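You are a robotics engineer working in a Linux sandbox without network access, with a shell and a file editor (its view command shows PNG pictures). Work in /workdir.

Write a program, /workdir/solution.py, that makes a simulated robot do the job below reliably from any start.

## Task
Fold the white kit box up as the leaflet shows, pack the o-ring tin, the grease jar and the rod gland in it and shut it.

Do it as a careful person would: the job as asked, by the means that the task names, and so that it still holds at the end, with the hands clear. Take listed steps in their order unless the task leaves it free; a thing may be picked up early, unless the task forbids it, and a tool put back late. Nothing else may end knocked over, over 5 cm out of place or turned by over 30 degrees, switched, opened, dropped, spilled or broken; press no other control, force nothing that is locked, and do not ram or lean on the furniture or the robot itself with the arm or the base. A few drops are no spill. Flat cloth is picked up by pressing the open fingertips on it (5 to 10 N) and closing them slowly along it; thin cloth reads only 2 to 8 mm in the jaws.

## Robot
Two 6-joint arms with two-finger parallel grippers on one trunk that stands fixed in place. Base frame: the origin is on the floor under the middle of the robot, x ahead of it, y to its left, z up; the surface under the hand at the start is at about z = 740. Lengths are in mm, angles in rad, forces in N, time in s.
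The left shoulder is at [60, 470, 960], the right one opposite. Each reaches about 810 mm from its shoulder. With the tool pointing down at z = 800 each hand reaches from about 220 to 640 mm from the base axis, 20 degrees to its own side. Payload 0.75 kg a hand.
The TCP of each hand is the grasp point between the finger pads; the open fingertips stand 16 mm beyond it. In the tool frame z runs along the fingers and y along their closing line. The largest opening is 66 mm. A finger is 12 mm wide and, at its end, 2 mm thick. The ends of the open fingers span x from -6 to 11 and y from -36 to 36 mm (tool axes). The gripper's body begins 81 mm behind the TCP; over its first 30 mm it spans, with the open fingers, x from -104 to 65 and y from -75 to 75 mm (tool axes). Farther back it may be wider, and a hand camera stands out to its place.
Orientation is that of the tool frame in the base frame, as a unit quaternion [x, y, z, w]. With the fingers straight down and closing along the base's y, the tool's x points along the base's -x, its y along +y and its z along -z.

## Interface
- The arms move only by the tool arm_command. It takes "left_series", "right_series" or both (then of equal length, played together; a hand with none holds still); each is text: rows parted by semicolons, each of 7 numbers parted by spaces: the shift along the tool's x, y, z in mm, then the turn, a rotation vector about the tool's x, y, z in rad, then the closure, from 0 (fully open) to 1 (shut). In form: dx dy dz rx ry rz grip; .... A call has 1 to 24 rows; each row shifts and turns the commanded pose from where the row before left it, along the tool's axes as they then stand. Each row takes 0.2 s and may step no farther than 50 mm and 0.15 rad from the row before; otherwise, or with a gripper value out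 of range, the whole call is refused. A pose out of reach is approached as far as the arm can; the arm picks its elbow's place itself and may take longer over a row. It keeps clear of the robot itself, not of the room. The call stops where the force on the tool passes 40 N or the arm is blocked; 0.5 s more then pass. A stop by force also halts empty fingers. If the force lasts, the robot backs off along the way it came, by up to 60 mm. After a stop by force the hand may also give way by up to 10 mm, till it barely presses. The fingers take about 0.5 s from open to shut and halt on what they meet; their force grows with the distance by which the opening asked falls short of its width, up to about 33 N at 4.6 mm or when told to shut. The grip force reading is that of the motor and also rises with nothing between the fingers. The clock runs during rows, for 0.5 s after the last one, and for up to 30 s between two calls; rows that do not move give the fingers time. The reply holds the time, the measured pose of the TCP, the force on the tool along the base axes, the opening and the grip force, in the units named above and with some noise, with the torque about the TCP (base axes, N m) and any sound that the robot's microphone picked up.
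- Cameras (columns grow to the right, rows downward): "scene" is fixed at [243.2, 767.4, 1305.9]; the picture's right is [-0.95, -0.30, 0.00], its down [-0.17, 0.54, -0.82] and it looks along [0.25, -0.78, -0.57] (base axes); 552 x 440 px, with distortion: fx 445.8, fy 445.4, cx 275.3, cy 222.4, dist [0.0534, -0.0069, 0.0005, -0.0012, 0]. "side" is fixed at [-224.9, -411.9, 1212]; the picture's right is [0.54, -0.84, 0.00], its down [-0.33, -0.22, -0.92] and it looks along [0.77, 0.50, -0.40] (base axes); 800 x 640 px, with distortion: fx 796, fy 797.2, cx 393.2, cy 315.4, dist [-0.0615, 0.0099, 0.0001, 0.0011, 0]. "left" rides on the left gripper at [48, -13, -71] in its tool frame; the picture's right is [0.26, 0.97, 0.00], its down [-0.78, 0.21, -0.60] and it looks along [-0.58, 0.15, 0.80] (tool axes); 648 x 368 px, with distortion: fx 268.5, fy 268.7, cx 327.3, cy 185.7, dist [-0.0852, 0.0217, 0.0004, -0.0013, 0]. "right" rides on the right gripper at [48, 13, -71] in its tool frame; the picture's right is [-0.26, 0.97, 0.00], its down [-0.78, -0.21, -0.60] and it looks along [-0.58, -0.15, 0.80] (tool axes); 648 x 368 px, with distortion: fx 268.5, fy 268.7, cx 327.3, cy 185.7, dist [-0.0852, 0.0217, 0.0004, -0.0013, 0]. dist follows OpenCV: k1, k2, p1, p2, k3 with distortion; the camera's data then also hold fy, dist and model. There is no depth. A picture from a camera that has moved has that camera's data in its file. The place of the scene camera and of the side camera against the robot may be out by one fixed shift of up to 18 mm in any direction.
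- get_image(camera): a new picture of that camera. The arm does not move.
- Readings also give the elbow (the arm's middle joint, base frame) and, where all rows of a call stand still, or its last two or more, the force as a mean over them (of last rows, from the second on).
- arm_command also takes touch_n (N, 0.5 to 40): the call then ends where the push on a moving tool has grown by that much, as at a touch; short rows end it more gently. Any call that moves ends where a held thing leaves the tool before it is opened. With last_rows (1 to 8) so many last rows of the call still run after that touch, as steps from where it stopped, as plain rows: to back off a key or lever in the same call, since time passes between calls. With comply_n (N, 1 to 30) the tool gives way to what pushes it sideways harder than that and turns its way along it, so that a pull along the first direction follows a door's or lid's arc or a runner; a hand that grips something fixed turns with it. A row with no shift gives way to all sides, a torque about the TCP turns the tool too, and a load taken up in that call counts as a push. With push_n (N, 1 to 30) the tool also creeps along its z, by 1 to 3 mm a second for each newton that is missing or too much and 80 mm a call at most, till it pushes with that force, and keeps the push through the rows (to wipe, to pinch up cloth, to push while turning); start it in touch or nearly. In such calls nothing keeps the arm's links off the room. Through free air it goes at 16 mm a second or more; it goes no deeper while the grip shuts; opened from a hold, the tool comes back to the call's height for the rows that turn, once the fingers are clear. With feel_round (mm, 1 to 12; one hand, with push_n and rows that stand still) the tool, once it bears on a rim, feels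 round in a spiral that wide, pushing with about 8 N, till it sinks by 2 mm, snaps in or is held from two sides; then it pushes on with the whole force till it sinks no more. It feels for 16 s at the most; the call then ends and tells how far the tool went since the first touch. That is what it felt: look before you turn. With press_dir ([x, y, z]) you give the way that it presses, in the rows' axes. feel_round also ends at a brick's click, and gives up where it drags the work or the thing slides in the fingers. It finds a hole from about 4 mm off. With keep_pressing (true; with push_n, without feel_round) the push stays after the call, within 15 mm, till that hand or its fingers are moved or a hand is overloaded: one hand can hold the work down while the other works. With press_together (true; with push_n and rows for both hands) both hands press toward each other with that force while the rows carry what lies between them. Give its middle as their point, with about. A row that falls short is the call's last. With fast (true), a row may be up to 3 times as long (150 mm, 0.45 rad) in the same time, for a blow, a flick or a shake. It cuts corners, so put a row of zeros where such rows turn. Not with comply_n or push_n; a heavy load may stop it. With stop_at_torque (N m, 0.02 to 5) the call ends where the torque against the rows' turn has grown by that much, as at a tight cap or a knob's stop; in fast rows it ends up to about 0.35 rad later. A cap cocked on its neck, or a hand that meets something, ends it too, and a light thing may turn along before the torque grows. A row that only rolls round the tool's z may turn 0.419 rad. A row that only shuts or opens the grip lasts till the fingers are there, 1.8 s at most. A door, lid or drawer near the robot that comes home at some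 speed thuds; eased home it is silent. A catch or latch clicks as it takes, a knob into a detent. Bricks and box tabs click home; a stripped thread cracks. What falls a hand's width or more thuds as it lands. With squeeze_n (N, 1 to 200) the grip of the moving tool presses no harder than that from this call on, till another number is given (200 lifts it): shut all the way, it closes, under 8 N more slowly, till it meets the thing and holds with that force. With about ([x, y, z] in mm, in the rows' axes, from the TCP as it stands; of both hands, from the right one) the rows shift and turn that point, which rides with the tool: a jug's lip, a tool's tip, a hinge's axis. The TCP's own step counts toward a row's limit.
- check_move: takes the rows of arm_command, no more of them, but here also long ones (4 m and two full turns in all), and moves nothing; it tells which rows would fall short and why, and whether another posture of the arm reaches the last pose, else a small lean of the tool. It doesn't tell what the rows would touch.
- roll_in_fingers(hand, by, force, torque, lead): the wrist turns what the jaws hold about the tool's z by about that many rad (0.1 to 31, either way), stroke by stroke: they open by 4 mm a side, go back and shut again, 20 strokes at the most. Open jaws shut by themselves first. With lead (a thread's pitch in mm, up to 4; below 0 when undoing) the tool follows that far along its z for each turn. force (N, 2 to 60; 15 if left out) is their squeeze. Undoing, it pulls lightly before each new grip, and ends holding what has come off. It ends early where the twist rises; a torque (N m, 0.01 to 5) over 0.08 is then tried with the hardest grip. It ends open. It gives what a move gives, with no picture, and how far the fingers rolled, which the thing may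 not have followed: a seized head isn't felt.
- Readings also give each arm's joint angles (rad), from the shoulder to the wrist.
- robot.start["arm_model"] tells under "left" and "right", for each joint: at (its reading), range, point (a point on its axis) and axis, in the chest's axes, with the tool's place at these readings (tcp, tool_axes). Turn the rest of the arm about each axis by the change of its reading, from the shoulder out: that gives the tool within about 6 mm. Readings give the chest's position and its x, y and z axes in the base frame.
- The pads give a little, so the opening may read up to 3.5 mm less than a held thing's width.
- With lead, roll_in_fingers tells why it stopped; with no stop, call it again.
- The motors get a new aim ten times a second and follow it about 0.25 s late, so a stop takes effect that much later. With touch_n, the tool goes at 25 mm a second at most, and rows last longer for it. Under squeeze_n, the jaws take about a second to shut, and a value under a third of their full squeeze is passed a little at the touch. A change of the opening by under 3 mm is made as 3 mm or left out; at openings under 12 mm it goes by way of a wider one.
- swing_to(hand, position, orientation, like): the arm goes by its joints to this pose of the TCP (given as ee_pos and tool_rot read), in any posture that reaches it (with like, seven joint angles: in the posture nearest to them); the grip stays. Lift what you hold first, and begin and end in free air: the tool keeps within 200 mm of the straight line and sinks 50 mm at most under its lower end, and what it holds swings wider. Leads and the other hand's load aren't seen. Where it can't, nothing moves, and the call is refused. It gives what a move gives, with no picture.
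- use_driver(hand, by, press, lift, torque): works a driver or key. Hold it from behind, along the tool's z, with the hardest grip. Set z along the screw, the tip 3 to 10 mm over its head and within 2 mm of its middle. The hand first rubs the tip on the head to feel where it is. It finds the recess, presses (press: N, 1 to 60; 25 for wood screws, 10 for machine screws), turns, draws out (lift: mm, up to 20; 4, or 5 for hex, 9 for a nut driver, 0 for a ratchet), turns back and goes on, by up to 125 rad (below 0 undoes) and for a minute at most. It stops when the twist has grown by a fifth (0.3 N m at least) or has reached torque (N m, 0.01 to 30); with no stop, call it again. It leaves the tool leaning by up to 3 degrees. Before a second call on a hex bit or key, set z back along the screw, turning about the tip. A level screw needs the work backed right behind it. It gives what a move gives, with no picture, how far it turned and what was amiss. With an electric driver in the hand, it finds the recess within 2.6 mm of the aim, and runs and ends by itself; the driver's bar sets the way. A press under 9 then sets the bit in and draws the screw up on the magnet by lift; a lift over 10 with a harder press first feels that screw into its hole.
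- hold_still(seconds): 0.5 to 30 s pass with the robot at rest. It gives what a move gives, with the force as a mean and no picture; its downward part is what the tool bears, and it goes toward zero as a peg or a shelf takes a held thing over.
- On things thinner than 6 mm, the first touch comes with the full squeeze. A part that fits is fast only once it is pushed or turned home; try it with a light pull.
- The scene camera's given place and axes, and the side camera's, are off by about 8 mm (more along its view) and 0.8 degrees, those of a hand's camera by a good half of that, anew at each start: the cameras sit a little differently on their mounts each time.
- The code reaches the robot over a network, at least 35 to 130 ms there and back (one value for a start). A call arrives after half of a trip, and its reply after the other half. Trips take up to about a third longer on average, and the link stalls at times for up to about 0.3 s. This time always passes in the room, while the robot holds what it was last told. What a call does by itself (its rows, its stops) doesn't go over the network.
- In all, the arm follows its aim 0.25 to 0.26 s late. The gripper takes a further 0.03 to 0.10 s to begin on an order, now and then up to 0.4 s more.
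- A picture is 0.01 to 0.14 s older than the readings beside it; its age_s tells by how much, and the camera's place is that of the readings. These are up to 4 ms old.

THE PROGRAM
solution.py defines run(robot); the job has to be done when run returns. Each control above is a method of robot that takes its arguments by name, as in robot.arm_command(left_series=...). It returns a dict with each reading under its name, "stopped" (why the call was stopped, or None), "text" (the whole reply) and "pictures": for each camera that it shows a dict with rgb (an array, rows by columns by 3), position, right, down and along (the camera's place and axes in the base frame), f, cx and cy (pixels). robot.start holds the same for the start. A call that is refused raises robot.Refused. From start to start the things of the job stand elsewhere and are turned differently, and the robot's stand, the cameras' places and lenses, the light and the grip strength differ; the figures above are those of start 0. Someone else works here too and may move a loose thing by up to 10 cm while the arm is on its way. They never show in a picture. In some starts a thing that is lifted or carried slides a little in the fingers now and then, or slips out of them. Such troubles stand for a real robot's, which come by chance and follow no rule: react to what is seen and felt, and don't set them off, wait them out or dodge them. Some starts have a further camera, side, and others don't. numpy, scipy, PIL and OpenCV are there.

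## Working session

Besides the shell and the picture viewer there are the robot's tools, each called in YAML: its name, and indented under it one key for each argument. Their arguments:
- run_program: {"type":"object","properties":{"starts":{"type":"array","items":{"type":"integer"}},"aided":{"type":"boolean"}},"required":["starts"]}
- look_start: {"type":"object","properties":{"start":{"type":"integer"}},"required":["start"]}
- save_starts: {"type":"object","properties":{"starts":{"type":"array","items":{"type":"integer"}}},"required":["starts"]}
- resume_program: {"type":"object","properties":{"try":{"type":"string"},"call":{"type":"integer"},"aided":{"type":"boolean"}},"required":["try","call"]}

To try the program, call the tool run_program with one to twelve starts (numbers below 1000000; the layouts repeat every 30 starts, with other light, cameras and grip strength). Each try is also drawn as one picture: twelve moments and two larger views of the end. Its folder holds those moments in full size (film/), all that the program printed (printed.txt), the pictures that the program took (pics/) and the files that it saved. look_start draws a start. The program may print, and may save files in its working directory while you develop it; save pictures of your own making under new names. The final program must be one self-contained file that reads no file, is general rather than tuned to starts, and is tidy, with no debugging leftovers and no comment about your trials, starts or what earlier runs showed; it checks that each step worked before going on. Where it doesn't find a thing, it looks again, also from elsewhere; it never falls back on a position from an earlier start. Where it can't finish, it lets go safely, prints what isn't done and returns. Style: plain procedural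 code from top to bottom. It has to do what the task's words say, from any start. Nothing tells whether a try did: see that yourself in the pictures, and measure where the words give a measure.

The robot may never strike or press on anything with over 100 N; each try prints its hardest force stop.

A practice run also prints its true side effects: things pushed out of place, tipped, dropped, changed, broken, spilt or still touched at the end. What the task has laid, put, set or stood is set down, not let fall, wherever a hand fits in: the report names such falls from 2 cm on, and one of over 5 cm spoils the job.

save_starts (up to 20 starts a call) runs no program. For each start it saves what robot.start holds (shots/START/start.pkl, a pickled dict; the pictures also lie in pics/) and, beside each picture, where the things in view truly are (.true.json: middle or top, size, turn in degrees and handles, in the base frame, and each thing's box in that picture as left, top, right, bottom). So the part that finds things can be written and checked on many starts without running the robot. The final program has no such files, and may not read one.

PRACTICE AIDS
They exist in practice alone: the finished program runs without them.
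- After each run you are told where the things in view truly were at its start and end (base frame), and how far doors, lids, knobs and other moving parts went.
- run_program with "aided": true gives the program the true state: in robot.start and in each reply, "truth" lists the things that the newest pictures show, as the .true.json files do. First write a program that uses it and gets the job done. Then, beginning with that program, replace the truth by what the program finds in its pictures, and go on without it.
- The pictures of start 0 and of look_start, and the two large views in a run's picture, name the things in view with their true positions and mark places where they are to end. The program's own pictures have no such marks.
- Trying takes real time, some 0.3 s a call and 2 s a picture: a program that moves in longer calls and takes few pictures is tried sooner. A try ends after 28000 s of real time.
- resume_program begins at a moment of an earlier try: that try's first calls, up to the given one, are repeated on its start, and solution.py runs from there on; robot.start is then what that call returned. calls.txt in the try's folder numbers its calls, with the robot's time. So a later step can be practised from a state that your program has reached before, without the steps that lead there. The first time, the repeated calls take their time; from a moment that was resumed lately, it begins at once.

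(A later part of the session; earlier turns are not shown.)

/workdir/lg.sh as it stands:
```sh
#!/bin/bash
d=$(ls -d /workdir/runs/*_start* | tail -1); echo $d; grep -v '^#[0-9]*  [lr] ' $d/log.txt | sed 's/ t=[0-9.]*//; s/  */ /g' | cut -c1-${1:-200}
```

```bash
cd /workdir; cat dev/core.py dev/vis.py
```

```text
import numpy as np, time, os, pickle, cv2
from scipy.spatial.transform import Rotation as Rot
from scipy.ndimage import map_coordinates
np.set_printoptions(precision=1,suppress=True,linewidth=200)
DOWN=np.array([[-1.,0,0],[0,1,0],[0,0,-1]]); UP=np.array([0,0,1.])
def turn(ax,a): return Rot.from_rotvec(np.asarray(ax,float)*np.radians(a)).as_matrix()
def Rz(a): return turn([0,0,1],a)
def Rx(a): return turn([1,0,0],a)
def Ry(a): return turn([0,1,0],a)
def unit(v): v=np.asarray(v,float); return v/np.linalg.norm(v)
def ori(az,tilt=0,roll=0): return Rz(az)@Ry(-tilt)@Rz(roll)@DOWN
def frame(z,y):
    z=unit(z); y=unit(np.asarray(y,float)-z*np.dot(y,z)); return np.column_stack([np.cross(y,z),y,z])
SH={'left':np.array([60,470,960.]),'right':np.array([60,-470,960.])}
L1,L2,L3,EO=305.9,300.0,199.8,0.1958
HANDS=('left','right')
def ik(h,T):
    w=T[:3,3]-L3*T[:3,2]-SH[h]; phi=np.arctan2(w[1],w[0]); r=np.hypot(w[0],w[1]); d0=np.hypot(r,w[2]); d=min(d0,L1+L2-.1)
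    a=np.arctan2(r,w[2])-np.arccos((L1*L1+d*d-L2*L2)/(2*L1*d)); b=np.pi-np.arccos((L1*L1+L2*L2-d*d)/(2*L1*L2))
    M=(Rz(np.degrees(phi))@Ry(np.degrees(a+b))).T@T[:3,:3]
    q4,q5,q6=np.arctan2(M[1,2],M[0,2]),np.arccos(np.clip(M[2,2],-1,1)),np.arctan2(M[2,1],-M[2,0])
    s=1 if h=='right' else -1
    return np.array([s*phi,a-EO,b+EO,s*q4,q5,s*q6]),d0
from scipy.ndimage import map_coordinates
TABLE=740.0; CARD=2.7
def H(R,p): T=np.eye(4); T[:3,:3]=R; T[:3,3]=p; return T
def inv(T): return H(T[:3,:3].T,-T[:3,:3].T@T[:3,3])
def app(T,P): return np.asarray(P,float)@T[:3,:3].T+T[:3,3]
def nudge(x): return H(Rot.from_rotvec(x[:3]).as_matrix(),x[3:6])
def diff(A,B):
    D=inv(A)@B; return np.r_[Rot.from_matrix(D[:3,:3]).as_rotvec(),D[:3,3]]
def given(c):
    U,_,V=np.linalg.svd(np.column_stack([c['right'],c['down'],c['along']])); return H(U@V,c['position'])
def pix(c,Q):
    z=np.maximum(Q[...,2],1e-3); x=Q[...,0]/z;y=Q[...,1]/z
    k1,k2,p1,p2,k3=c['dist'];r=np.minimum(x*x+y*y,3);d=1+k1*r+k2*r*r+k3*r**3
    return np.stack([c['f']*(x*d+2*p1*x*y+p2*(r+2*x*x))+c['cx'],c['fy']*(y*d+p1*(r+2*y*y)+2*p2*x*y)+c['cy']],-1)
def project(c,T,P): return pix(c,app(inv(T),P))
def mount0(h):
    s=1 if h=='left' else -1
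    return H(Rot.from_euler('ZYX',[90-s*14.85,0,-36.65],degrees=True).as_matrix(),[48,-13*s,-71.])
def finger_edges(op):
    P=[];T=[];N=[]; y=op/2
    for s in(1,-1):
        for a,b,n in [((0,y,16.07),(5.6,y,16.07),(0,0,1)),((-2.8,y+.2,14.07),(-16.3,y+3.9,-23.9),(-1,0,0)),((8.3,y+3.36,13.07),(13.4,y+14,-11.9),(1,1,0))]:
            a,b,n=np.array([a,b,n])*[1,s,1]
            for u in np.linspace(0,1,10): P.append(a+(b-a)*u);T.append(unit(b-a));N.append(n)
    return np.array(P),np.array(T),np.array(N,float)
def normals(c,T,P,Tn,N):
    u=project(c,T,P); t=project(c,T,P+Tn*.3)-u; t/=np.linalg.norm(t,axis=1,keepdims=True)+1e-12; n=np.c_[t[:,1],-t[:,0]]
    return u,n*np.sign(((project(c,T,P+N*.3)-u)*n).sum(1))[:,None],t
def gauss_newton(f,x,steps,W,scale,x0=None,its=3):
    x0=np.zeros(len(x)) if x0 is None else x0
    for _ in range(its):
        r=f(x); J=np.array([(f(x+d)-r)/d.sum() for d in np.diag(steps)]).T
        w=1/(1+(r/(2*scale))**2)/scale**2; A=J.T@(J*w[:,None])
        x=x-np.linalg.solve(A+W,J.T@(w*r)+W@(x-x0))
    return x,A,f(x)
def fit_mount(h,c,op):
    g=cv2.GaussianBlur(c['rgb'].astype(np.float32).mean(2),(0,0),0.6); M=finger_edges(op); x=np.zeros(6)
    W=np.diag([1/.005]*3+[1/3.6]*3)**2
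    for rg in(30,22,15,8,4,2,2):
        u,n,_=normals(c,mount0(h)@nudge(x),*M); s=np.arange(-rg-2,rg+2.01,.25); X=u[:,None]+n[:,None]*s[None,:,None]
        pr=map_coordinates(g,[X[...,1],X[...,0]],order=1,mode='nearest'); d=pr[:,12:-4]-pr[:,4:-12]; d[pr[:,:-16]>75]=0
        tg=u+n*s[8:-8][d.argmax(1)][:,None]; ok=d.max(1)>25
        x,A,r=gauss_newton(lambda x:((project(c,mount0(h)@nudge(x),M[0])-tg)*n).sum(1)[ok],x,[1e-4]*3+[.01]*3,W,rg/5)
    return mount0(h)@nudge(x),(abs(r)<0.8).sum()/len(ok)
def finger_mask(c,M,op):
    m=np.zeros(c['rgb'].shape[:2],np.uint8); y=op/2
    for s in(1,-1):
        V=np.array([(x,s*(y+yy),z) for x,yy,z in[(-2.1,0,16),(7.7,0,16),(7.7,2,16),(-2.1,2,16),(-22,5,-40),(19,5,-40),(19,26,-40),(-22,26,-40)]])
        V2=np.array([(x,s*(y+yy),z) for x in(-26,21) for yy,z in[(5,-40),(28,-40),(28,-62),(4,-62)]])
        for U in(V,V2):
            E=np.array([a+(b-a)*u for a in U for b in U for u in(0,.25,.5)])
            cv2.fillConvexPoly(m,cv2.convexHull(np.clip(project(c,M,E),-3000,3000).astype(np.int32)),1)
    return cv2.dilate(m,np.ones((5,5)))>0
HALF=[(0,-198.4),(35,-198.4),None,(38,-201.4),(68,-201.4),None,(71,-198.4),(91.4,-198.4),(94.1,-143),None,(99.5,-143),(138.5,-143),(148,-123),(147.7,-83.3),None,(149.5,-83.3),(149.5,83.3),None,(147.3,83.3),(147,123.5),(137.3,143),(104,143),None,(104.7,150.2),(115.6,159.9),(123.6,171),(130.9,184.5),(136,195.7),(135.3,276.7),(91.5,293.9),None,(85.6,303),(74.7,344.8),(0,344.8)]
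LINES=[((38,-79.7),(68,-79.7),1,3.),((99,-88),(99,-136),1,1.8),((97.7,88),(97.7,136),1,2.),((96.2,-75),(96.2,75),2,5),((0,86.4),(90,86.4),2,5),((103,83.2),(143,83.2),2,5),((103,-82.6),(143,-82.6),2,5),((0,139.4),(85,139.4),2,5),((91,152),(91,288),2,5),((0,300.2),(80,300.2),2,5)]
def blank(step=5):
    P=[];N=[];K=[];I=[]
    segs=[(a,b,0,0) for a,b in zip(HALF,HALF[1:]) if a and b]+LINES
    for s in(1,-1):
        for i,(a,b,k,w) in enumerate(segs):
            a=np.array(a,float);b=np.array(b,float);L=np.linalg.norm(b-a); t=(b-a)/L; n=max(1,int((L-3)/step))
            for u in (np.arange(n)-(n-1)/2)*step+L/2:
                P.append([*((a+t*u)*[s,1]),CARD]);N.append([t[1]*s,-t[0],0]);K.append(k);I.append(i)
    return np.array(P),np.cross([0,0,1],N),np.array(N),np.array(K),np.array(I),segs
def search(c,T,P,Tn,N,K,rg,mask):
    if 'g' not in c: c['g']=cv2.GaussianBlur(c['rgb'].astype(np.float32),(0,0),0.7); c['white']=np.percentile(c['g'][...,2],92)
    g=c['g']; white=c['white']; u,n,t=normals(c,T,P,Tn,N); hh,ww=g.shape[:2]
    s=np.arange(-rg-5,rg+5.01,.5); X=u[:,None]+n[:,None]*s[None,:,None]
    get=lambda im,X,**k:map_coordinates(im,[X[...,1],X[...,0]],order=1,cval=np.nan,**k)
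    pr=np.mean([get(g[...,2],X+t[:,None]*k) for k in(-1.5,0,1.5)],0)/white
    if mask is not None: pr[get(mask.astype(np.float32),X)>0]=np.nan
    at=lambda k:pr[:,10+k:pr.shape[1]-10+k]
    step=np.where(at(-6)>0.72,at(-2)-at(2),0)/0.13
    slit=np.where(np.minimum(at(-10),at(10))>0.72,np.minimum(at(-10),at(10))-(at(-2)+at(0)+at(2))/3,0)/0.13
    lo=(at(-3)+at(-1)+at(1)+at(3))/4
    crease=np.where((lo>0.65)&(abs(at(-10)-at(10))<0.06),(at(-10)+at(-9)+at(9)+at(10))/4-lo,0)/0.03
    d=np.nan_to_num(np.choose(K[:,None],[step,slit,crease])); d[np.isnan(at(-10)+at(10)+at(0))]=0
    k=(d*(1-0.3*(s[10:-10]/rg)**2)).argmax(1); r=np.arange(len(P)); ok=(d[r,k]>1)&(k>0)&(k<d.shape[1]-1)&(app(inv(T),P)[:,2]>20)
    k=np.clip(k,1,d.shape[1]-2)
    k=np.clip(k+np.stack([d[r,k-1],d[r,k],d[r,k+1]]).argmax(0)-1,1,d.shape[1]-2)
    a,b,e=d[r,k-1],d[r,k],d[r,k+1]; ok&=(a>0)&(e>0)
    off=s[10:-10][k]+0.5*np.clip((a-e)/(2*(a-2*b+e)-1e-9),-.5,.5)
    return u+n*off[:,None],n,ok
def fit_view(c,T0,M,W,mask,ranges):
    P,Tn,N,K=M[:4]; x=np.zeros(6)
    for rg in ranges:
        tg,n,ok=search(c,T0@nudge(x),P,Tn,N,K,rg,mask)
        if rg>8: ok&=K<2
        wt=np.where(K==2,0.5,1)[ok]
        x,A,r=gauss_newton(lambda x:((project(c,T0@nudge(x),P[ok])-tg[ok])*n[ok]).sum(1)*wt,x,[1e-4]*3+[.01]*3,W,max(0.6,rg/3),its=2)
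    T=T0@nudge(x); res=np.full(len(P),np.nan); res[ok]=-r/wt/((project(c,T,P+N)-project(c,T,P))*n).sum(1)[ok]
    return T,A,r,res
def fk(h,q):
    s=1 if h=='right' else -1
    def J(ax,a): return H(Rot.from_rotvec(np.eye(3)[ax]*a).as_matrix(),[0,0,0])
    def Z(l): return H(np.eye(3),[0,0,l])
    return H(np.eye(3),SH[h])@J(2,s*q[0])@J(1,q[1]+EO)@Z(L1)@J(1,q[2]-EO)@Z(L2)@J(2,s*q[3])@J(1,q[4])@Z(L3)@J(2,s*q[5])
```

```bash
cd /workdir; cat dev/ctl.py dev/model.py
```

```text
class S: pass
FRIC=np.radians([.13,.45,.5,.15,.22,.1]); FRIC_LOAD=np.radians([0,.38,0,0,0,0]); SAG=np.radians([0,.57,.22,0,.4,0])
def loads(q):
    a=q[1]+q[2]; g5=np.sin(a)*np.cos(q[4])+np.cos(a)*np.sin(q[4])*np.cos(q[3]); g3=np.sin(a)+.25*g5
    return np.array([0,1.4*np.sin(q[1]+EO)+g3,g3,0,g5,0])
def lead(h,q): g=loads(q); return (FRIC+FRIC_LOAD*abs(g))*S.dir[h]-SAG*g
STIFF=np.array([150,200,170,60,85,40])*1e3
def jac(h,q,p=(2.8,0,16)):
    a=app(fk(h,q),p); return np.array([(app(fk(h,q+d),p)-a)/1e-5 for d in np.eye(6)*1e-5]).T
def log(*a):
    print(*a,file=S.out,flush=True)
def joints(h): return np.array(S.r[h+'_joint angles'])[[0,1,3,4,5,6]]
def readpose(h): return H(Rot.from_quat(S.r[h+'_tool_rot']).as_matrix(),S.r[h+'_ee_pos'])
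def slack(h): return inv(fk(h,joints(h)))@readpose(h)
def felt_cmd(h): q=joints(h); return fk(h,q+lead(h,q))@slack(h)
def init(robot):
    S.robot=robot; S.r=robot.start; S.cmd={}; S.grip={}; S.log=[]; S.truth={}; S.out=open('log.txt','w'); S.calls=0
    S.data=[]; S.fresh=set(); S.goal={}; S.dir={}; S.trust={}; S.mount={}
    S.x=np.zeros(27); S.P=np.diag(np.r_[np.tile([.03,.015,.02,.06,.035,.04,.01,.01,.005,6,6,6],2),.02,4,4]**2)
    for h in HANDS:
        S.grip[h]=0.0; S.dir[h]=np.zeros(6); S.cmd[h]=H(DOWN,felt_cmd(h)[:3,3]); S.trust[h]=2
    note(robot.start)
def note(r):
    for t in r.get('truth') or []: n=t['name'].replace('white kit box ',''); S.truth[n]=t; S.fresh.add(n)
def base(h,x):
    k=12*(h=='right'); return H(np.eye(3),SH[h])@nudge(x[k+6:k+12])@H(np.eye(3),-SH[h]),x[k:k+6]
def tool(h,q=None,x=None):
    B,d=base(h,S.x if x is None else x); return B@fk(h,joints(h)+d)@slack(h) if q is None else B@fk(h,q+d)
def solve(h,T):
    B,d=base(h,S.x); q,r=ik(h,inv(B)@T); return q-d,r
def boxT(x=None):
    x=S.x if x is None else x; return H(Rz(np.degrees(x[24])),[x[25],x[26],TABLE])
def txt(rs): return '; '.join(' '.join('%.5f'%v for v in r) for r in rs)
def line(A,B,step=35,rstep=.11):
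    rv=Rot.from_matrix(A[:3,:3].T@B[:3,:3]).as_rotvec(); d=B[:3,3]-A[:3,3]
    n=int(max(1,np.ceil(np.linalg.norm(d)/step),np.ceil(np.linalg.norm(rv)/rstep)))
    return [H(A[:3,:3]@Rot.from_rotvec(rv*i/n).as_matrix(),A[:3,3]+d*i/n) for i in range(1,n+1)]
def goal(h): return S.goal.get(h) if h in S.goal else tool(h)
def play(paths,tag='',still=(),**kw):
    """paths: hand -> list of (T,g) in true coordinates, one a row"""
    n=max(len(v) for v in paths.values()); cmds={}; far=None
    for h,v in paths.items():
        v=v+[v[-1]]*(n-len(v)); q0=solve(h,goal(h))[0]; out=[]
        for T,g,*F in v:
            q,d=solve(h,T)
            if d>590 or abs(q[5])>3 or abs(q[3])>3 or q[1]>1.16: far=(h,T[:3,3],d,q*57.3)
            if d>604 or abs(q[5])>3.05: raise RuntimeError('far %s'%(far,))
            S.dir[h]=np.clip(S.dir[h]+np.clip((q-q0)/np.radians(.1),-1,1),-1,1)*(h not in still); q0=q
            out.append((fk(h,q+lead(h,q)+(jac(h,q).T@F[0]/STIFF if F else 0)),g))
        cmds[h]=out; S.goal[h]=v[-1][0]
    if far: log('!! far',*far)
    rows={h:[] for h in paths}; at=dict(S.cmd)
    for i in range(n):
        k=max(len(line(at[h],cmds[h][i][0],49,.148)) for h in paths)
        for h in paths:
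            A=at[h]; B,g=cmds[h][i]; rv=Rot.from_matrix(A[:3,:3].T@B[:3,:3]).as_rotvec()/k
            for j in range(k): rows[h].append([*((A[:3,:3]@Rot.from_rotvec(rv*j).as_matrix()).T@(B[:3,3]-A[:3,3])/k),*rv,g])
            at[h]=B; S.grip[h]=g
    S.cmd=at; ok=True; S.heard=[]
    for i in range(0,len(rows[h]),24):
        S.r=S.robot.arm_command(**{h+'_series':txt(rows[h][i:i+24]) for h in paths},**kw); S.calls+=1
        S.data.append({k:v for k,v in S.r.items() if k not in('pictures','truth','text')}|{'cmd':dict(S.cmd),'last':i+24>=len(rows[h])})
        extra=[l for l in S.r['text'].split('\n') if not l.startswith(('left_','right_','time_s','chest','left joints','right joints','truth','stops so far'))]
        if extra: log('   >>',extra)
        if S.r['stopped'] or 'out of reach' in S.r['text']:
            ok=False
            for h in paths: show(h,'stopped'); S.cmd[h]=readpose(h); S.goal[h]=tool(h); S.dir[h]*=0; S.trust[h]=0
            break
    for h in paths: show(h,tag)
    return ok
def show(h,tag=''):
    T=tool(h); G=goal(h); B=boxT()
    log('#%d'%S.calls,tag,h[0],'t=%.1f'%S.r['time_s'],'box',app(inv(B),T[:3,3]),'err',B[:3,:3].T@(T[:3,3]-G[:3,3]),'F',S.r[h+'_wrist_force'],'op',S.r[h+'_opening'],'d %d'%solve(h,G)[1])
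def way(h,Ts,g=None,step=35):
    A=goal(h); out=[]
    for B in Ts:
        if isinstance(B,tuple): B,g=B
        out+=[(T,S.grip[h] if g is None else g) for T in line(A,B,step)]; A=B
    return out
def move(h,Ts,g=None,step=35,tag='',extra=0,**kw):
    if not isinstance(Ts,list): Ts=[Ts]
    v=way(h,Ts,g,step); return play({h:v+[v[-1]]*extra},tag,**kw)
def jline(h,A,B):
    qa,qb=solve(h,A)[0],solve(h,B)[0]; n=int(max(1,np.ceil(max(abs(qb-qa)/[.07,.07,.09,.11,.11,.12]))))
    return [tool(h,qa+(qb-qa)*i/n) for i in range(1,n+1)]
def learn(h):
    if abs(S.dir[h][:3]).min()<.99: return
    S.trust[h]=min(S.trust[h]+1,4); q=solve(h,goal(h))[0]; S.cmd[h]=S.cmd[h]@nudge(diff(S.cmd[h],felt_cmd(h))/S.trust[h])
def travel(h,T,g=None,tag=''):
    g=S.grip[h] if g is None else g
    ok=play({h:[(X,g) for X in jline(h,goal(h),T)]+[(T,g)]},tag)
    if ok: learn(h)
    return ok
def snap(cam,tag=''):
    r=S.robot.get_image(camera=cam); note(r); S.calls+=1
    c=r['pictures'][cam]
    S.log.append(dict(tag=tag,cam=cam,pic=dict(c),truth=r.get('truth'),x=S.x.copy(),mount=dict(S.mount),read={k:v for k,v in S.r.items() if k not in('pictures','truth')}))
    return c
def angles(tag=''):
    b=S.truth['white kit box']
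    log('   [%s] #%d'%(tag,S.calls),b['centre'],b['yaw'],b['tilt'],' '.join('%s=%.0f'%(''.join(w[0] for w in n.split()),S.truth[n]['now']) for n in PANELS if n in S.fresh and abs(S.truth[n].get('now',0))>1.5)); S.fresh=set()
def look(tag='',cams=('scene','side')):
    for c in cams: snap(c,tag)
    angles(tag)
def dump(): pickle.dump(S.log,open('log.pkl','wb')); pickle.dump(S.data,open('data.pkl','wb'))
def save(name):
    pickle.dump({k:v for k,v in vars(S).items() if k not in('robot','log','out','r') and not k.startswith('__')},open(name+'.pkl','wb')); log('saved',name,'at call',S.calls)
def load(path):
    for k,v in pickle.load(open(path,'rb')).items(): setattr(S,k,v)
    if 'sag' in vars(S):
        del S.sag
        for h in HANDS: S.cmd[h]=felt_cmd(h); S.trust[h]=1
def calib_view(h,c,M):
    f=lambda x:inv(boxT(x))@tool(h,None,x)@S.mount[h]
    T0=f(S.x); J=np.array([diff(T0,f(S.x+d))/1e-4 for d in np.eye(len(S.x))*1e-4]).T
    Q=np.diag([.002]*3+[.5]*3)**2; C=J@S.P@J.T+Q; W=np.linalg.inv(C); sg=np.sqrt(C[0,0]+C[1,1])
    mask=finger_mask(c,S.mount[h],S.r[h+'_opening']); best=None
    starts=[np.zeros(6)]+([s*np.linalg.cholesky(C)[:,k]*1.3 for k in range(3) for s in(1,-1)] if sg>.025 else [])
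    for d in starts:
        T,A,r,res=fit_view(c,T0@nudge(d),M,W,mask,(30,20,12,8,4,3) if sg>.025 else (12,8,4,3)); sc=(abs(r)<1).sum()
        if best is None or sc>best[0]: best=(sc,T,A,len(r))
    sc,T,A,n=best
    z=diff(T0,T); z=np.linalg.solve(A+W*1e-3,(A+W)@z) if len(starts)==1 else z
    Rm=np.linalg.inv(A+W*1e-3)*2+Q; Sg=J@S.P@J.T+Rm; chi=z@np.linalg.solve(Sg,z)
    log('   calib',h,sc,n,'z',z*[57.3,57.3,57.3,1,1,1],'chi %.1f'%chi)
    if sc<40 or chi>60: return False
    qg=solve(h,goal(h))[0]
    K=S.P@J.T@np.linalg.inv(Sg); S.x=S.x+K@z; S.P=S.P-K@J@S.P; S.goal[h]=tool(h,qg); return True
def fit_reach(h,p,R,dmax=565):
    p=np.array(p,float)
    while ik(h,H(R,p))[1]>dmax: p=p+unit((SH[h]-p)*[1,1,0])*5
    return H(R,p)
def azim(h,p): return np.degrees(np.arctan2(p[1]-SH[h][1],p[0]-SH[h][0]))
def park(h): return H(ori(0),[330,400 if h=='left' else -400,1000])
def calibrate():
    b=S.truth['white kit box']; S.x[24:27]=np.radians(b['yaw']),*b['centre'][:2]; S.P[24:,24:]=np.diag([.005,.4,.4])**2
    M=blank()
    for h in HANDS:
        S.mount[h],qual=fit_mount(h,S.r['pictures'][h] if S.r.get('pictures') else S.robot.start['pictures'][h],66); log(h,qual)
    for h,s in(('left',1),('right',-1)):
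        if h=='right': travel('left',park('left'))
        else: travel('right',park('right'))
        for b,az,tilt,roll in [([-60,0,220],0,0,0),([-40,-40,120],0,10,45),([30,0,110],0,40,110),([0,0,150],0,10,0),([0,30,110],0,35,-110),([-80,0,110],40,30,0),([-60,s*100,130],-20,-10,-30)]:
            p=app(boxT(),b); travel(h,fit_reach(h,p,ori(azim(h,p)+az*s,tilt,s*roll))); calib_view(h,snap(h),M)
    travel('right',park('right'))
    log(S.x*np.r_[np.tile([57.3]*9+[1]*3,2),57.3,1,1])
def tipat(R,p,side=0,op=0,x=2.8):
    """tool pose (box frame R,p) with a fingertip at p"""
    return boxT()@H(R,np.asarray(p,float)-R@[x,side*op/2,16.07])
def lowtip(R,p,side=0,op=0):
    """as tipat, but p's height is that of the tip's lowest corner"""
    c=np.array([[x,y,0] for x in(-4.9,4.9) for y in((-2.1,2.1) if side==0 else (0,2.1*side))])@R.T
    return tipat(R,np.asarray(p,float)-[0,0,c[:,2].min()],side,op)

def truebox():
    b=S.truth['white kit box']; S.x[24:27]=np.radians(b['yaw']),*b['centre'][:2]
def hold(h,p,tilt,roll=0,f=20):
    B=boxT(); yaw=np.degrees(S.x[24]); p=np.array([*p,0.])
    R=ori(azim(h,app(B,p))-yaw,tilt,roll)
    travel(h,lowtip(R,p+[0,0,100]),1.0); T=lowtip(R,p+[0,0,2.7])
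    play({h:way(h,[lowtip(R,p+[0,0,12])])+way(h,[T])[-1:]+[(T,1.,np.array([0,0,-f*k])) for k in(.2,.5,1)]},'hold')
def mirror(P,sx=1,sy=1): return np.array(P,float)*[sx,sy]
def sym(P): return np.r_[mirror(P),mirror(P,-1)[::-1]]
# name: parent, point on the crease, outward direction, outline
PANELS={'base':(None,(0,0),(1,0),sym([(96.5,-86.6),(96.5,86.6)]))}
for s,n in((1,'right'),(-1,'left')):
    PANELS[n+' side']=('base',(96.5*s,0),(s,0),mirror([(96.5,-83.3),(149.5,-83.3),(149.5,83.3),(96.5,83.3)],s))
    for e,m in((-1,' front ear'),(1,' back ear')):
        PANELS[n+m]=(n+' side',(123*s,83.3*e),(0,e),mirror([(99.3,83.3),(147.5,83.3),(147.5,123),(138,143),(99.3,143)],s,e))
PANELS['front wall']=('base',(0,-86.6),(0,-1),sym([(97.8,-86.6),(97.8,-139.5)]))
PANELS['wall top']=('front wall',(0,-139.5),(0,-1),sym([(94.1,-139.5),(94.1,-146.4)]))
PANELS['inner wall']=('wall top',(0,-146.4),(0,-1),sym([(94.1,-146.4),(91.4,-198.4),(71,-198.4),(68,-201.4),(38,-201.4),(35,-198.4)]))
PANELS['back wall']=('base',(0,86.6),(0,1),sym([(96.5,86.6),(96.5,139.4)]))
PANELS['lid']=('back wall',(0,139.4),(0,1),sym([(91.5,139.4),(91.5,301)]))
for s,n in((1,'right'),(-1,'left')):
    PANELS[n+' lid wing']=('lid',(91.5*s,220),(s,0),mirror([(91.5,143),(104.7,150.2),(115.6,159.9),(123.6,171),(130.9,184.5),(136,195.7),(135.3,276.7),(91.5,293.9)],s))
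PANELS['lid flap']=('lid',(0,301),(0,1),sym([(85.6,301),(74.7,344.8)]))
def panel_frames(ang):
    out={}
    for n,(par,p,d,_) in PANELS.items():
        if par is None: out[n]=np.eye(4); continue
        R=turn(np.cross([*d,0],UP),ang.get(n,0)); p=np.array([*p,CARD/2]); out[n]=out[par]@H(R,p-R@p)
    return out
```

```bash
cd /workdir; cat dev/ops.py dev/do.py dev/do2.py dev/do3.py dev/e16.py
```

```text
def tip_pose(R,p,side=0,op=0):
    """tool pose with the lowest corner of a fingertip at height p[2], its inner edge over p[:2]"""
    c=np.array([[x,y,0] for x in(-4.9,4.9) for y in((-2.1,2.1) if side==0 else (0,2.1*side))])@R.T
    return H(R,np.asarray(p,float)-[0,0,c[:,2].min()]-R@[2.8,side*op/2,16.07])
def seg(keys,step=6):
    """keys: (T,g,F) -> rows"""
    out=[keys[0]]
    for (A,ga,Fa),(B,gb,Fb) in zip(keys,keys[1:]):
        L=line(A,B,step,.08); n=len(L)
        out+=[(T,ga+(gb-ga)*(i+1)/n,np.array(Fa)+(np.array(Fb)-Fa)*(i+1)/n) for i,T in enumerate(L)]
    return out
Z3=np.zeros(3)
class Flap:
    def __init__(s,hinge,out,ahead,tilt):
        s.o=np.array([*hinge,0.]); s.n=np.array([*out,0.]); s.a=np.array([*ahead,0.]); s.tilt=tilt
    def ori(s,lean):
        R=turn(np.cross(UP,s.n),lean)@turn(np.cross(s.a,UP),s.tilt); return R@frame(-UP,np.cross(UP,s.a))
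    def tip(s,r,z,lean):
        return tip_pose(s.ori(lean),s.o+s.n*r+UP*z,np.sign(np.cross(UP,s.a)@s.n),66)
    def polar(s,r,t,lean,along=0,across=0,z0=0):
        t=np.radians(t); u=s.n*np.cos(t)+UP*np.sin(t); v=-s.n*np.sin(t)+UP*np.cos(t)
        return s.tip(r*np.cos(t),z0+r*np.sin(t),lean),0.,-along*u+across*v
    def pick(s,w,top=40,push=6,lift=2):
        P=seg([(s.tip(w+8,12,5),0.,Z3),(s.tip(w+8,0,5),0.,Z3)],4)+[(s.tip(w+x,0,5),0.,-2*UP) for x in(8,5,2,0)]
        P+=[s.polar(w,0,5,f*push) for f in(.5,1,1)]+[s.polar(w,t,5,push,lift) for t in np.linspace(0,top,9)[1:]]
        return P+seg([P[-1],(s.tip(w+14,w*np.sin(np.radians(top)),5),0.,Z3),(s.tip(w+14,12,12),0.,Z3)],10)[1:]
    def fold(s,w,end,force):
        r=w*.72; k=[(s.tip(w+14,12,12),0.,Z3),(s.tip(w+10,2,12),0.,Z3),(s.tip(w-2,2,12),0.,Z3),(s.tip(w*.75,w*.28,12),0.,-3*s.n),(s.tip(w*.4,w*.5,12),0.,-3*s.n)]
        k+=[s.polar(r,t,12+max(0,t-90)*.2,0,force*t/end,2.7) for t in np.linspace(90,end,4)]
        return seg(k)
    def leave(s,w,last):
        return seg([last,(s.tip(0,w*.8,15),0.,Z3),(s.tip(22,w*.8,10),0.,Z3),(s.tip(22,w+25,5),0.,Z3)],12)
def hold_pose(h,B,p,tilt,az=None,roll=0):
    if az is None: az=azim(h,app(B,[*p,0]))-np.degrees(np.arctan2(B[1,0],B[0,0]))
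    return tip_pose(ori(az,tilt,roll),[*p,CARD])
def ear_path(s,e,tilt,end=135):
    """s: side, e: end; the inner finger sweeps the ear round its crease, then both pinch it to the side"""
    a=np.array([0,-e,0.]); R=turn(np.cross(a,UP),tilt)@frame(-UP,np.cross(UP,a)); side=-s*np.sign(np.cross(UP,a)[0])
    x0=96.5+6; z=28
    def at(u,v,op,z=z): return tip_pose(R,[s*(x0-u),e*(83.3+v),z],side,op),1-op/66,Z3
    k=[at(-32,40,66,75),at(-32,40,66),at(0,38,66),at(25,27,66),at(38,5,66),at(40,-15,66),at(38,-30,50),at(30,-34,33)]
    return seg(k,8)
def hold2(h,p,tilt,away):
    """closing axis along y, leaning back along y, housing toward x*away"""
    a=np.array([0,1. if h=='right' else -1.,0])
    return tip_pose(turn(np.cross(a,UP),tilt)@frame(-UP,[0,away,0]),[*p,CARD])
def world(P): B=boxT(); return [(B@T,g,B[:3,:3]@F) for T,g,F in P]
def lifted(T,dz): return H(np.eye(3),[0,0,dz])@T
def other(h): return 'left' if h=='right' else 'right'
def ready(h): return H(ori(-40 if h=='left' else 40,10),[340,290 if h=='left' else -260,940])
def approach(h,T,g,dz=None):
    z=max(T[2,3]+20,TABLE+120); travel(h,lifted(T,z-T[2,3]),g); move(h,T,step=20)
def retreat(h):
    T=goal(h); move(h,lifted(T,max(15,TABLE+120-T[2,3])),step=20); travel(h,ready(h))
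def press(h,Tb,f=20):
    T=boxT()@Tb; approach(h,lifted(T,10),1.)
    play({h:[(lifted(T,z),1.,Z3) for z in(6,3,0)]+[(T,1.,-f*k*UP) for k in(.2,.5,1)]},'press')
def hold3(p,ry,rx,rz): return tip_pose(Ry(ry)@Rx(rx)@Rz(rz)@DOWN,[*p,CARD])
def see(tag=''): look(tag,('scene','side')); truebox()
def place(x,y,yaw,pr,pl):
    a=S.x[24:27].copy(); b=np.array([np.radians(yaw),x,y]); n=int(max(np.linalg.norm(b[1:]-a[1:])/10,abs(b[0]-a[0])*25))+2
    Bs=[H(Rz(np.degrees(v[0])),[*v[1:],TABLE]) for v in np.linspace(a,b,n)]; P={}
    for h,p in(('right',pr),('left',pl)):
        for tilt in range(0,55,5):
            Ts=[tip_pose(ori(azim(h,app(B,[*p,0])),tilt),app(B,[*p,CARD])) for B in Bs]
            if max(ik(h,T)[1] for T in Ts)<520: break
        press(h,inv(Bs[0])@Ts[0],8); P[h]=[(T,1.,-8*UP) for T in Ts]
    play(P,'drag')
    for h in HANDS: retreat(h)
    see('placed')
def crease(h,f,w,Th,end=138,force=5,**k):
    press(other(h),Th); P=world(f.pick(w,**k)); approach(h,P[0][0],0.); play({h:P},'pick'); see('picked')
    P=f.fold(w,end,force); play({h:world(P)},'fold'); S.robot.hold_still(seconds=5); S.calls+=1; look('held',('side',h))
    play({h:world(f.leave(w,P[-1]))}); retreat(h); retreat(other(h)); see('creased')
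def ear(s,e):
    h='left' if e>0 else 'right'; press(other(h),hold2(other(h),(-s*10,-e*25),20,-s),15)
    P=world(ear_path(s,e,30 if s>0 else 15)); approach(h,P[0][0],0.); k=len(P)*2//3
    play({h:P[:k]},'sweep'); look('swept',('side',h)); play({h:P[k:]},'pinch'); S.robot.hold_still(seconds=4); S.calls+=1; look('held',('side',h))
    play({h:[(P[-1][0],0.)]*3}); retreat(h); retreat(other(h)); see('ear')
def offset(h,p=(2.8,0,16)): return boxT()[:3,:3].T@(app(tool(h),p)-app(goal(h),p))
def act(h,P,tag='',brace=0.):
    """rows in the box frame; the other hand keeps pressing and leans against the push"""
    P=world(P); paths={h:P}
    if brace: o=other(h); paths[o]=[(goal(o),S.grip[o],-S.press*UP-brace*F*[1,1,0]) for _,_,F in P]
    return play(paths,tag,still=(other(h),))
def press(h,Tb,f=20):
    T=boxT()@Tb; approach(h,lifted(T,10),1.); S.press=f
    play({h:[(lifted(T,z),1.,Z3) for z in(6,3,0)]+[(T,1.,-f*k*UP) for k in(.2,.5,1)]},'press')
class Flap:
    def __init__(s,hinge,out,ahead,tilt,w,skew=4):
        s.o=np.array([*hinge,0.]); s.n=np.array([*out,0.]); s.a=np.array([*ahead,0.]); s.tilt=tilt; s.w=w
        s.side=np.sign(np.cross(UP,s.a)@s.n); s.skew=skew
    def ori(s,lean):
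        return Rz(s.skew*s.side)@turn(np.cross(UP,s.n),lean)@turn(np.cross(s.a,UP),s.tilt)@frame(-UP,np.cross(UP,s.a))
    def at(s,r,z,lean,F=Z3,op=66):
        R=s.ori(lean); c=np.array([[x,s.side*op/2,16.07] for x in(-2.1,7.7)])@R.T
        return H(R,s.o+s.n*r+UP*z-c[c[:,2].argmin()]),1-op/66,F
    def polar(s,r,t,lean,along=0,across=0,z0=0,op=66):
        t=np.radians(t); u=s.n*np.cos(t)+UP*np.sin(t); v=-s.n*np.sin(t)+UP*np.cos(t)
        return s.at(r*np.cos(t),z0+r*np.sin(t),lean,-along*u+across*v,op)
def pick(h,f,top=40,push=8,lift=2):
    w=f.w; L=6; approach(h,boxT()@f.at(w+9,12,L)[0],0.)
    act(h,[f.at(w+9,z,L) for z in(8,4,1,0)]+[f.at(w+9,0,L,-k*UP) for k in(3,6)],'down')
    act(h,[f.at(w+x,0,L,-6*UP-3*f.n) for x in(7,4,2,0)]+[f.at(w,0,L,-5*UP-k*f.n) for k in(7,10,10)],'edge',.4)
    e=offset(h); w+=e@f.n; z=e[2]; log('   edge at',e@f.n,z)
    P=[f.polar(w,0,L,push,k,z) for k in(-3,-1)]+[f.polar(w,t,L,push,lift*min(1,t/15),z) for t in(1,3,6,10,15,20,25,30,35,top)]
    act(h,P+seg([P[-1],f.at(w+14,w*np.sin(np.radians(top)),L),f.at(w+14,12,12)],10)[1:],'pick',.6)
def fold(h,f,end=138,force=5,op=30):
    w=f.w; r=w*.72
    k=[f.at(w+14,12,12),f.at(w+10,1,12),f.at(w-2,1,12),f.at(w*.75,w*.28,12,-3*f.n),f.at(w*.4,w*.5,12,-3*f.n,(op+66)/2)]
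    k+=[f.polar(r,t,12+max(0,t-90)*.2,0,force*t/end,2.7,op) for t in np.linspace(90,end,4)]
    act(h,seg(k),'fold',.6); S.robot.hold_still(seconds=5); S.calls+=1; look('held',('side',h))
    act(h,seg([k[-1],f.at(0,w*.8,15,Z3,op),f.at(18,w*.8,10,Z3,op+10),f.at(18,w+25,5,Z3,op+10)],12),'leave',.6)
def crease(h,f,Th,end=138,force=5,**k):
    press(other(h),Th); pick(h,f,**k); see('picked'); fold(h,f,end,force); retreat(h); retreat(other(h)); see('creased')
def ready(h): return H(ori(-40 if h=='left' else 40,10),[300,400 if h=='left' else -300,960])
def wait(t): S.r=S.robot.hold_still(seconds=t); S.calls+=1
def tipin(h,f):
    op=S.r[h+'_opening']; p=app(inv(boxT())@tool(h),[[x,f.side*op/2,16.07] for x in(-2.1,7.7)]); p=p[p[:,2].argmin()]-f.o
    return p@f.n,p[2]
def probe(h,f,name,tag):
    snap('side'); r,z=tipin(h,f); b=S.truth['white kit box']
    log('   *',tag,'tip r %.1f z %.1f R %.1f ang %.1f'%(r,z,np.hypot(r,z),np.degrees(np.arctan2(z,r))),'flap',S.truth[name]['now'],b['centre'],b['yaw'],b['tilt'])
def pick(h,f,push=6,lift=2.5,top=48):
    w=f.w; L=8; approach(h,boxT()@f.at(w+9,12,L)[0],0.)
    act(h,[f.at(w+9,z,L) for z in(8,4,1,0)]+[f.at(w+9,0,L,-k*UP) for k in(2,4)]+[f.at(w+x,0,L,-4*UP-3*f.n) for x in(7,4,2,0)]+[f.at(w,0,L,-3*UP-k*f.n) for k in(6,8,8)],'edge',.3)
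    w,z=tipin(h,f)
    act(h,[f.polar(w,0,L,push,k,z) for k in(-2,0)]+[f.polar(w,t,L,push,lift*min(1,t/15),z) for t in np.r_[np.array([.3,1,2.5,5])*53/w,np.linspace(9*53/w,top,int(w/6.5))]],'lift',.3); wait(2); look('lifted',('side',))
    r,z=tipin(h,f); log('   picked w %.1f R %.1f ang %.1f'%(w,np.hypot(r,z),np.degrees(np.arctan2(z,r))))
    act(h,seg([f.polar(w,top,L,push/2),f.at(w+10,w*.6,L),f.at(w+10,12,12)],10),'off',.3)
def fold(h,f,name,end=138,force=5,op=30):
    w=f.w; r=w*.72
    k=[f.at(w+10,12,12),f.at(w+6,3,12),f.at(w*.88,3,12),f.at(w*.75,w*.3,12,-2*f.n),f.at(w*.4,w*.5,12,-3*f.n,(op+66)/2)]
    k+=[f.polar(r,t,12+max(0,t-90)*.2,0,force*t/end,2.7,op) for t in np.linspace(90,end,4)]
    act(h,seg(k),'fold',.3); wait(5); probe(h,f,name,'held')
    act(h,seg([k[-1],f.at(0,w*.8,15,Z3,op),f.at(18,w*.8,10,Z3,op+10),f.at(18,w+25,5,Z3,op+10)],12),'leave',.3)
def crease(h,f,name,Th,**k):
    press(other(h),Th,16); pick(h,f); fold(h,f,name,**k); retreat(h); retreat(other(h)); see('creased')
def ear(s,e):
    h='left' if e>0 else 'right'; press(other(h),hold2(other(h),(-s*10,-e*25),20,-s),12)
    P=ear_path(s,e,30 if s>0 else 15); approach(h,boxT()@P[0][0],0.); k=len(P)*2//3
    act(h,P[:k],'sweep',.3); look('swept',('side',h)); act(h,P[k:],'pinch',.3); wait(4); look('held',('side',h))
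    act(h,[(P[-1][0],0.,Z3)]*3); retreat(h); retreat(other(h)); see('ear')
def ear_pose(s,e,t,flip,side=86,tilt=10,r=38,depth=9):
    n=('right' if s>0 else 'left'); m=n+(' back ear' if e>0 else ' front ear')
    z=Rz(s*e*tilt)@[-s,0,0]; R=frame(z,UP*flip)
    return panel_frames({n+' side':side,m:t})[m]@H(R,np.array([s*(147.5-depth),e*(83.3+r),CARD/2])-R@[2.8,0,0])
def place(x,y,yaw,pr,pl):
    a=S.x[24:27].copy(); b=np.array([np.radians(yaw),x,y]); n=int(max(np.linalg.norm(b[1:]-a[1:])/10,abs(b[0]-a[0])*25))+3
    Bs=[H(Rz(np.degrees(v[0])),[*v[1:],TABLE]) for v in np.linspace(a,b,n)]; P={}
    for h,p in(('right',pr),('left',pl)):
        for tilt in range(0,55,5):
            Ts=[tip_pose(ori(azim(h,app(B,[*p,0])),tilt),app(B,[*p,CARD])) for B in Bs]
            if max(ik(h,T)[1] for T in Ts)<500: break
        d=app(Bs[-1],[*p,0])-app(Bs[0],[*p,0]); F=-8*UP+3*d/(np.linalg.norm(d)+2)
        press(h,inv(Bs[0])@Ts[0],8); P[h]=[(T,1.,F) for T in Ts]+[(Ts[-1],1.,F),(Ts[-1],1.,-6*UP)]
    play(P,'drag')
    for h in HANDS: retreat(h)
    see('placed')
def ear(s,e,end=142):
    h='left' if e>0 else 'right'; o=other(h); press(o,hold_pose(o,boxT(),(0,-170 if e>0 else 200),10),12)
    at=lambda t,g:(ear_pose(s,e,t,-e,tilt=0),g,Z3); T=boxT()@at(0,.5)[0]
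    approach(h,lifted(T,40),.4); move(h,T,step=12,tag='down'); act(h,[at(0,g) for g in(.7,1,1,1)],'grip'); look('gripped',('side',))
    act(h,[at(t,1.) for t in np.linspace(0,end,20)],'turn'); wait(4); look('held',('side',h))
    act(h,[at(t,1.) for t in np.linspace(end,83,9)],'back'); act(h,[at(83,.6)]*3,'open'); retreat(h); retreat(o); see('ear'); look('',('left','right'))
def front():
    h='right'; f=Flap((0,-86.6),(0,-1),(1,0),12,112); w=f.w
    press('left',hold2('left',(0,40),30,1),16); pick(h,f,push=7,lift=1.6,top=50); look('picked',('side',))
    if S.truth['front wall']['now']<3: raise SystemExit
    k=[f.at(w+10,12,12),f.at(w+4,5,15),f.at(w-14,5,20),f.at(w-22,28,20),f.at(68,45,20,-1*f.n),f.at(30,45,12,-2*f.n),f.at(0,45,6,-3*f.n)]
    act(h,seg(k,8),'stand',.3); wait(2); look('stood',('side',h))
    act(h,seg([k[-1],f.at(45,45,12),f.at(80,75,12),f.at(80,125,12),f.at(160,125,20),f.at(160,45,20)],15),'leave',.3); look('left',('side',h)); save('stood')
def roll():
    h='right'; f=Flap((0,-86.6),(0,-1),(1,0),12,112,0)
    def at(r,z,lean,op,F=Z3): R=f.ori(lean); return H(R,f.o+f.n*r+UP*z-R@[2.8,-f.side*op/2,16.07]),1-op/66,F
    k=[at(98,68,20,66),at(20,66,15,66,-2*f.n),at(-15,66,8,66,-4*f.n),at(-32,58,4,55,-3*f.n-4*UP)]
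    act(h,seg(k,8),'over',.3); look('over',('side',h))
    k=[k[-1],at(-36,46,2,42,-6*UP),at(-34,34,0,38,-5*UP),at(-26,25,0,30,-4*UP)]
    act(h,seg(k,4),'down',.3); look('down',('side',h))
    k=[k[-1],at(-16,20,0,19),at(-7,18,0,7),at(-3.5,18,0,0)]
    act(h,seg(k,3)+[k[-1]]*3,'pinch'); wait(2); look('pinched',('side',h))
    act(h,[at(-16,18,0,25)]*3,'open'); retreat(h); retreat('left'); see('rolled'); look('',HANDS)
def run(robot):
    init(robot)
    try:
        load('/workdir/runs/020_start26/ears.pkl'); see(); front(); roll(); save('front')
    finally: dump()
```

View /workdir/start0/pics/000_scene.png

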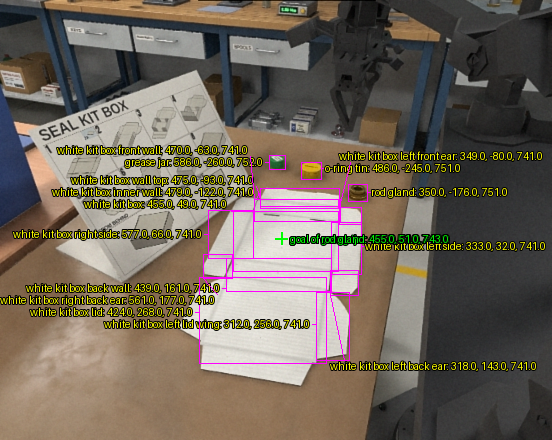

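View /workdir/runs/023_start26/film.png

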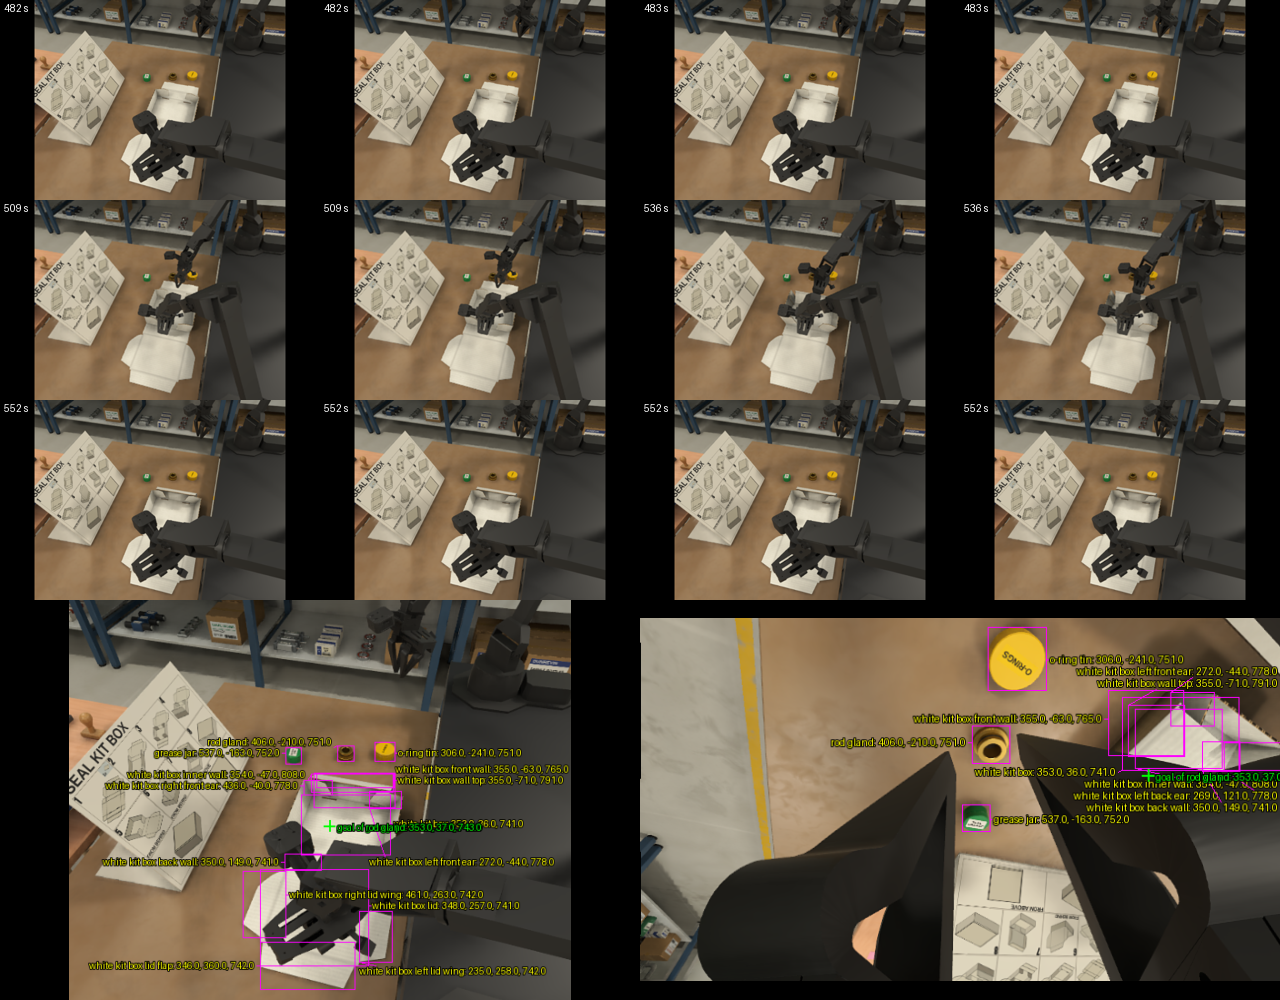

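```bash
cd /workdir; ./lg.sh 220; ls v; ls runs/023_start26 runs/023_start26/pics | head -60
```

```text
/workdir/runs/023_start26
 [] #250 [351.0, 30.0, 742.0] 0.0 0 rfe=82 lfe=82 lbe=82
#253 press l box [ 2.1 48.4 16.7] err [-0.7 0.4 -1. ] F [0.9, -2.2, 19.2] op 0.0 d 411
#256 edge r box [ 6.5 -166.4 22.6] err [0.2 2.3 0.9] F [-5.0, -12.3, 8.5] op 66.0 d 398
#256 edge l box [ 2.2 49.6 16.9] err [-0.6 1.6 -0.8] F [4.2, -4.8, 14.1] op 0.0 d 411
#257 lift r box [ 3.3 -121.1 106.6] err [-3. 6.1 0.1] F [-9.3, -13.8, 0.4] op 66.0 d 438
#257 lift l box [ 2.2 50.7 16.8] err [-0.6 2.7 -0.8] F [7.2, -5.9, 14.5] op 0.0 d 411
 [lifted] #259 [352.0, 31.0, 741.0] 0.0 0 rs=81 rfe=82 rbe=83 ls=80 lfe=82 lbe=82 fw=6
 picked w 109.6 R 105.9 ang 53.2
#260 off r box [ 7.1 -178.6 36.2] err [ 0.9 -0.6 0.4] F [2.5, 4.1, 5.4] op 66.0 d 380
#260 off l box [ 1.9 51.1 16.9] err [-0.9 3.1 -0.8] F [0.6, -1.7, 14.4] op 0.0 d 411
 [picked] #261 [352.0, 32.0, 741.0] 0.0 0 rs=81 rfe=82 rbe=83 ls=80 lfe=82 lbe=82 fw=6
#262 stand r box [ 9.8 -54.7 68.1] err [3.5 1.2 2.5] F [-10.4, -20.4, 2.9] op 66.0 d 497
#262 stand l box [ 3. 53.7 16.8] err [ 0.2 5.7 -0.9] F [0.8, 2.5, 18.3] op 0.0 d 411
 [stood] #265 [354.0, 35.0, 741.0] 1.0 0 rs=80 rfe=89 rbe=82 ls=78 lfe=89 lbe=82 fw=88
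#267 leave r box [ 8.6 -222. 73.3] err [ 2.7 -0.1 0.7] F [3.3, 2.7, 7.1] op 66.0 d 332
#267 leave l box [ 2.9 53.7 16.8] err [ 0.1 5.7 -0.9] F [3.1, -0.5, 17.1] op 0.0 d 411
 [left] #269 [354.0, 35.0, 741.0] 1.0 0 rs=80 rfe=82 rbe=82 ls=78 lfe=82 lbe=82 fw=47
saved stood at call 269
#270 over r box [ 0.2 -83.4 74. ] err [ 0.8 -0.2 1.6] F [-6.7, -15.7, 9.9] op 54.6 d 475
#270 over l box [ 3.1 53.9 16.8] err [ 0.3 5.9 -0.9] F [-2.6, 7.4, 19.2] op 0.0 d 411
 [over] #272 [354.0, 35.0, 741.0] 1.0 0 rs=65 rfe=151 rbe=82 ls=64 lfe=151 lbe=82 fw=108 wt=43 iw=7
#273 down r box [ 0.4 -63.7 56.9] err [ 1. 11.9 15.6] F [4.1, 16.1, 20.4] op 31.5 d 491
#273 down l box [ 3.1 53.8 16.8] err [ 0.3 5.8 -0.9] F [1.1, 2.8, 17.7] op 0.0 d 411
 [down] #275 [354.0, 35.0, 741.0] 1.0 0 rs=56 rfe=172 rbe=82 ls=56 lfe=172 lbe=82 fw=115 wt=105 iw=3
#276 pinch r box [ 0.6 -69.9 58.6] err [ 1.2 13.2 24.3] F [3.0, 14.0, 11.1] op 11.7 d 485
 [pinched] #279 [354.0, 35.0, 741.0] 1.0 0 rs=62 rfe=170 rbe=82 ls=61 lfe=170 lbe=82 fw=100 wt=138 iw=-4
#280 open r box [ 0.7 -70.4 58.9] err [ 1.3 12.7 24.6] F [-1.3, -3.7, -0.4] op 25.0 d 485
 [rolled] #286 [353.0, 36.0, 741.0] 1.0 0 rfe=101 lfe=101 lbe=82 fw=64 wt=80 iw=2
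 [] #288 [353.0, 36.0, 741.0] 1.0 0 rfe=101 lfe=101 lbe=82 fw=64 wt=80 iw=2
saved front at call 288
a.png
b.png
kin.pkl
lay0.png
lay1.png
leaf.png
m.png
scenes0.png
scenes1.png
top_raw.png
runs/023_start26:
calls.txt
data.pkl
film
film.png
front.pkl
log.pkl
log.txt
pics
printed.txt
solution.py
stood.pkl

runs/023_start26/pics:
296_right.json
296_right.png
297_scene.json
297_scene.png
298_side.json
298_side.png
307_side.json
307_side.png
310_side.json
310_side.png
313_side.json
313_side.png
314_right.json
314_right.png
317_side.json
317_side.png
318_right.json
318_right.png
320_side.json
320_side.png
321_right.json
321_right.png
323_side.json
323_side.png
324_right.json
324_right.png
328_side.json
328_side.png
329_right.json
329_right.png
335_scene.json
335_scene.png
336_side.json
336_side.png
337_left.json
337_left.png
338_right.json
338_right.png
```

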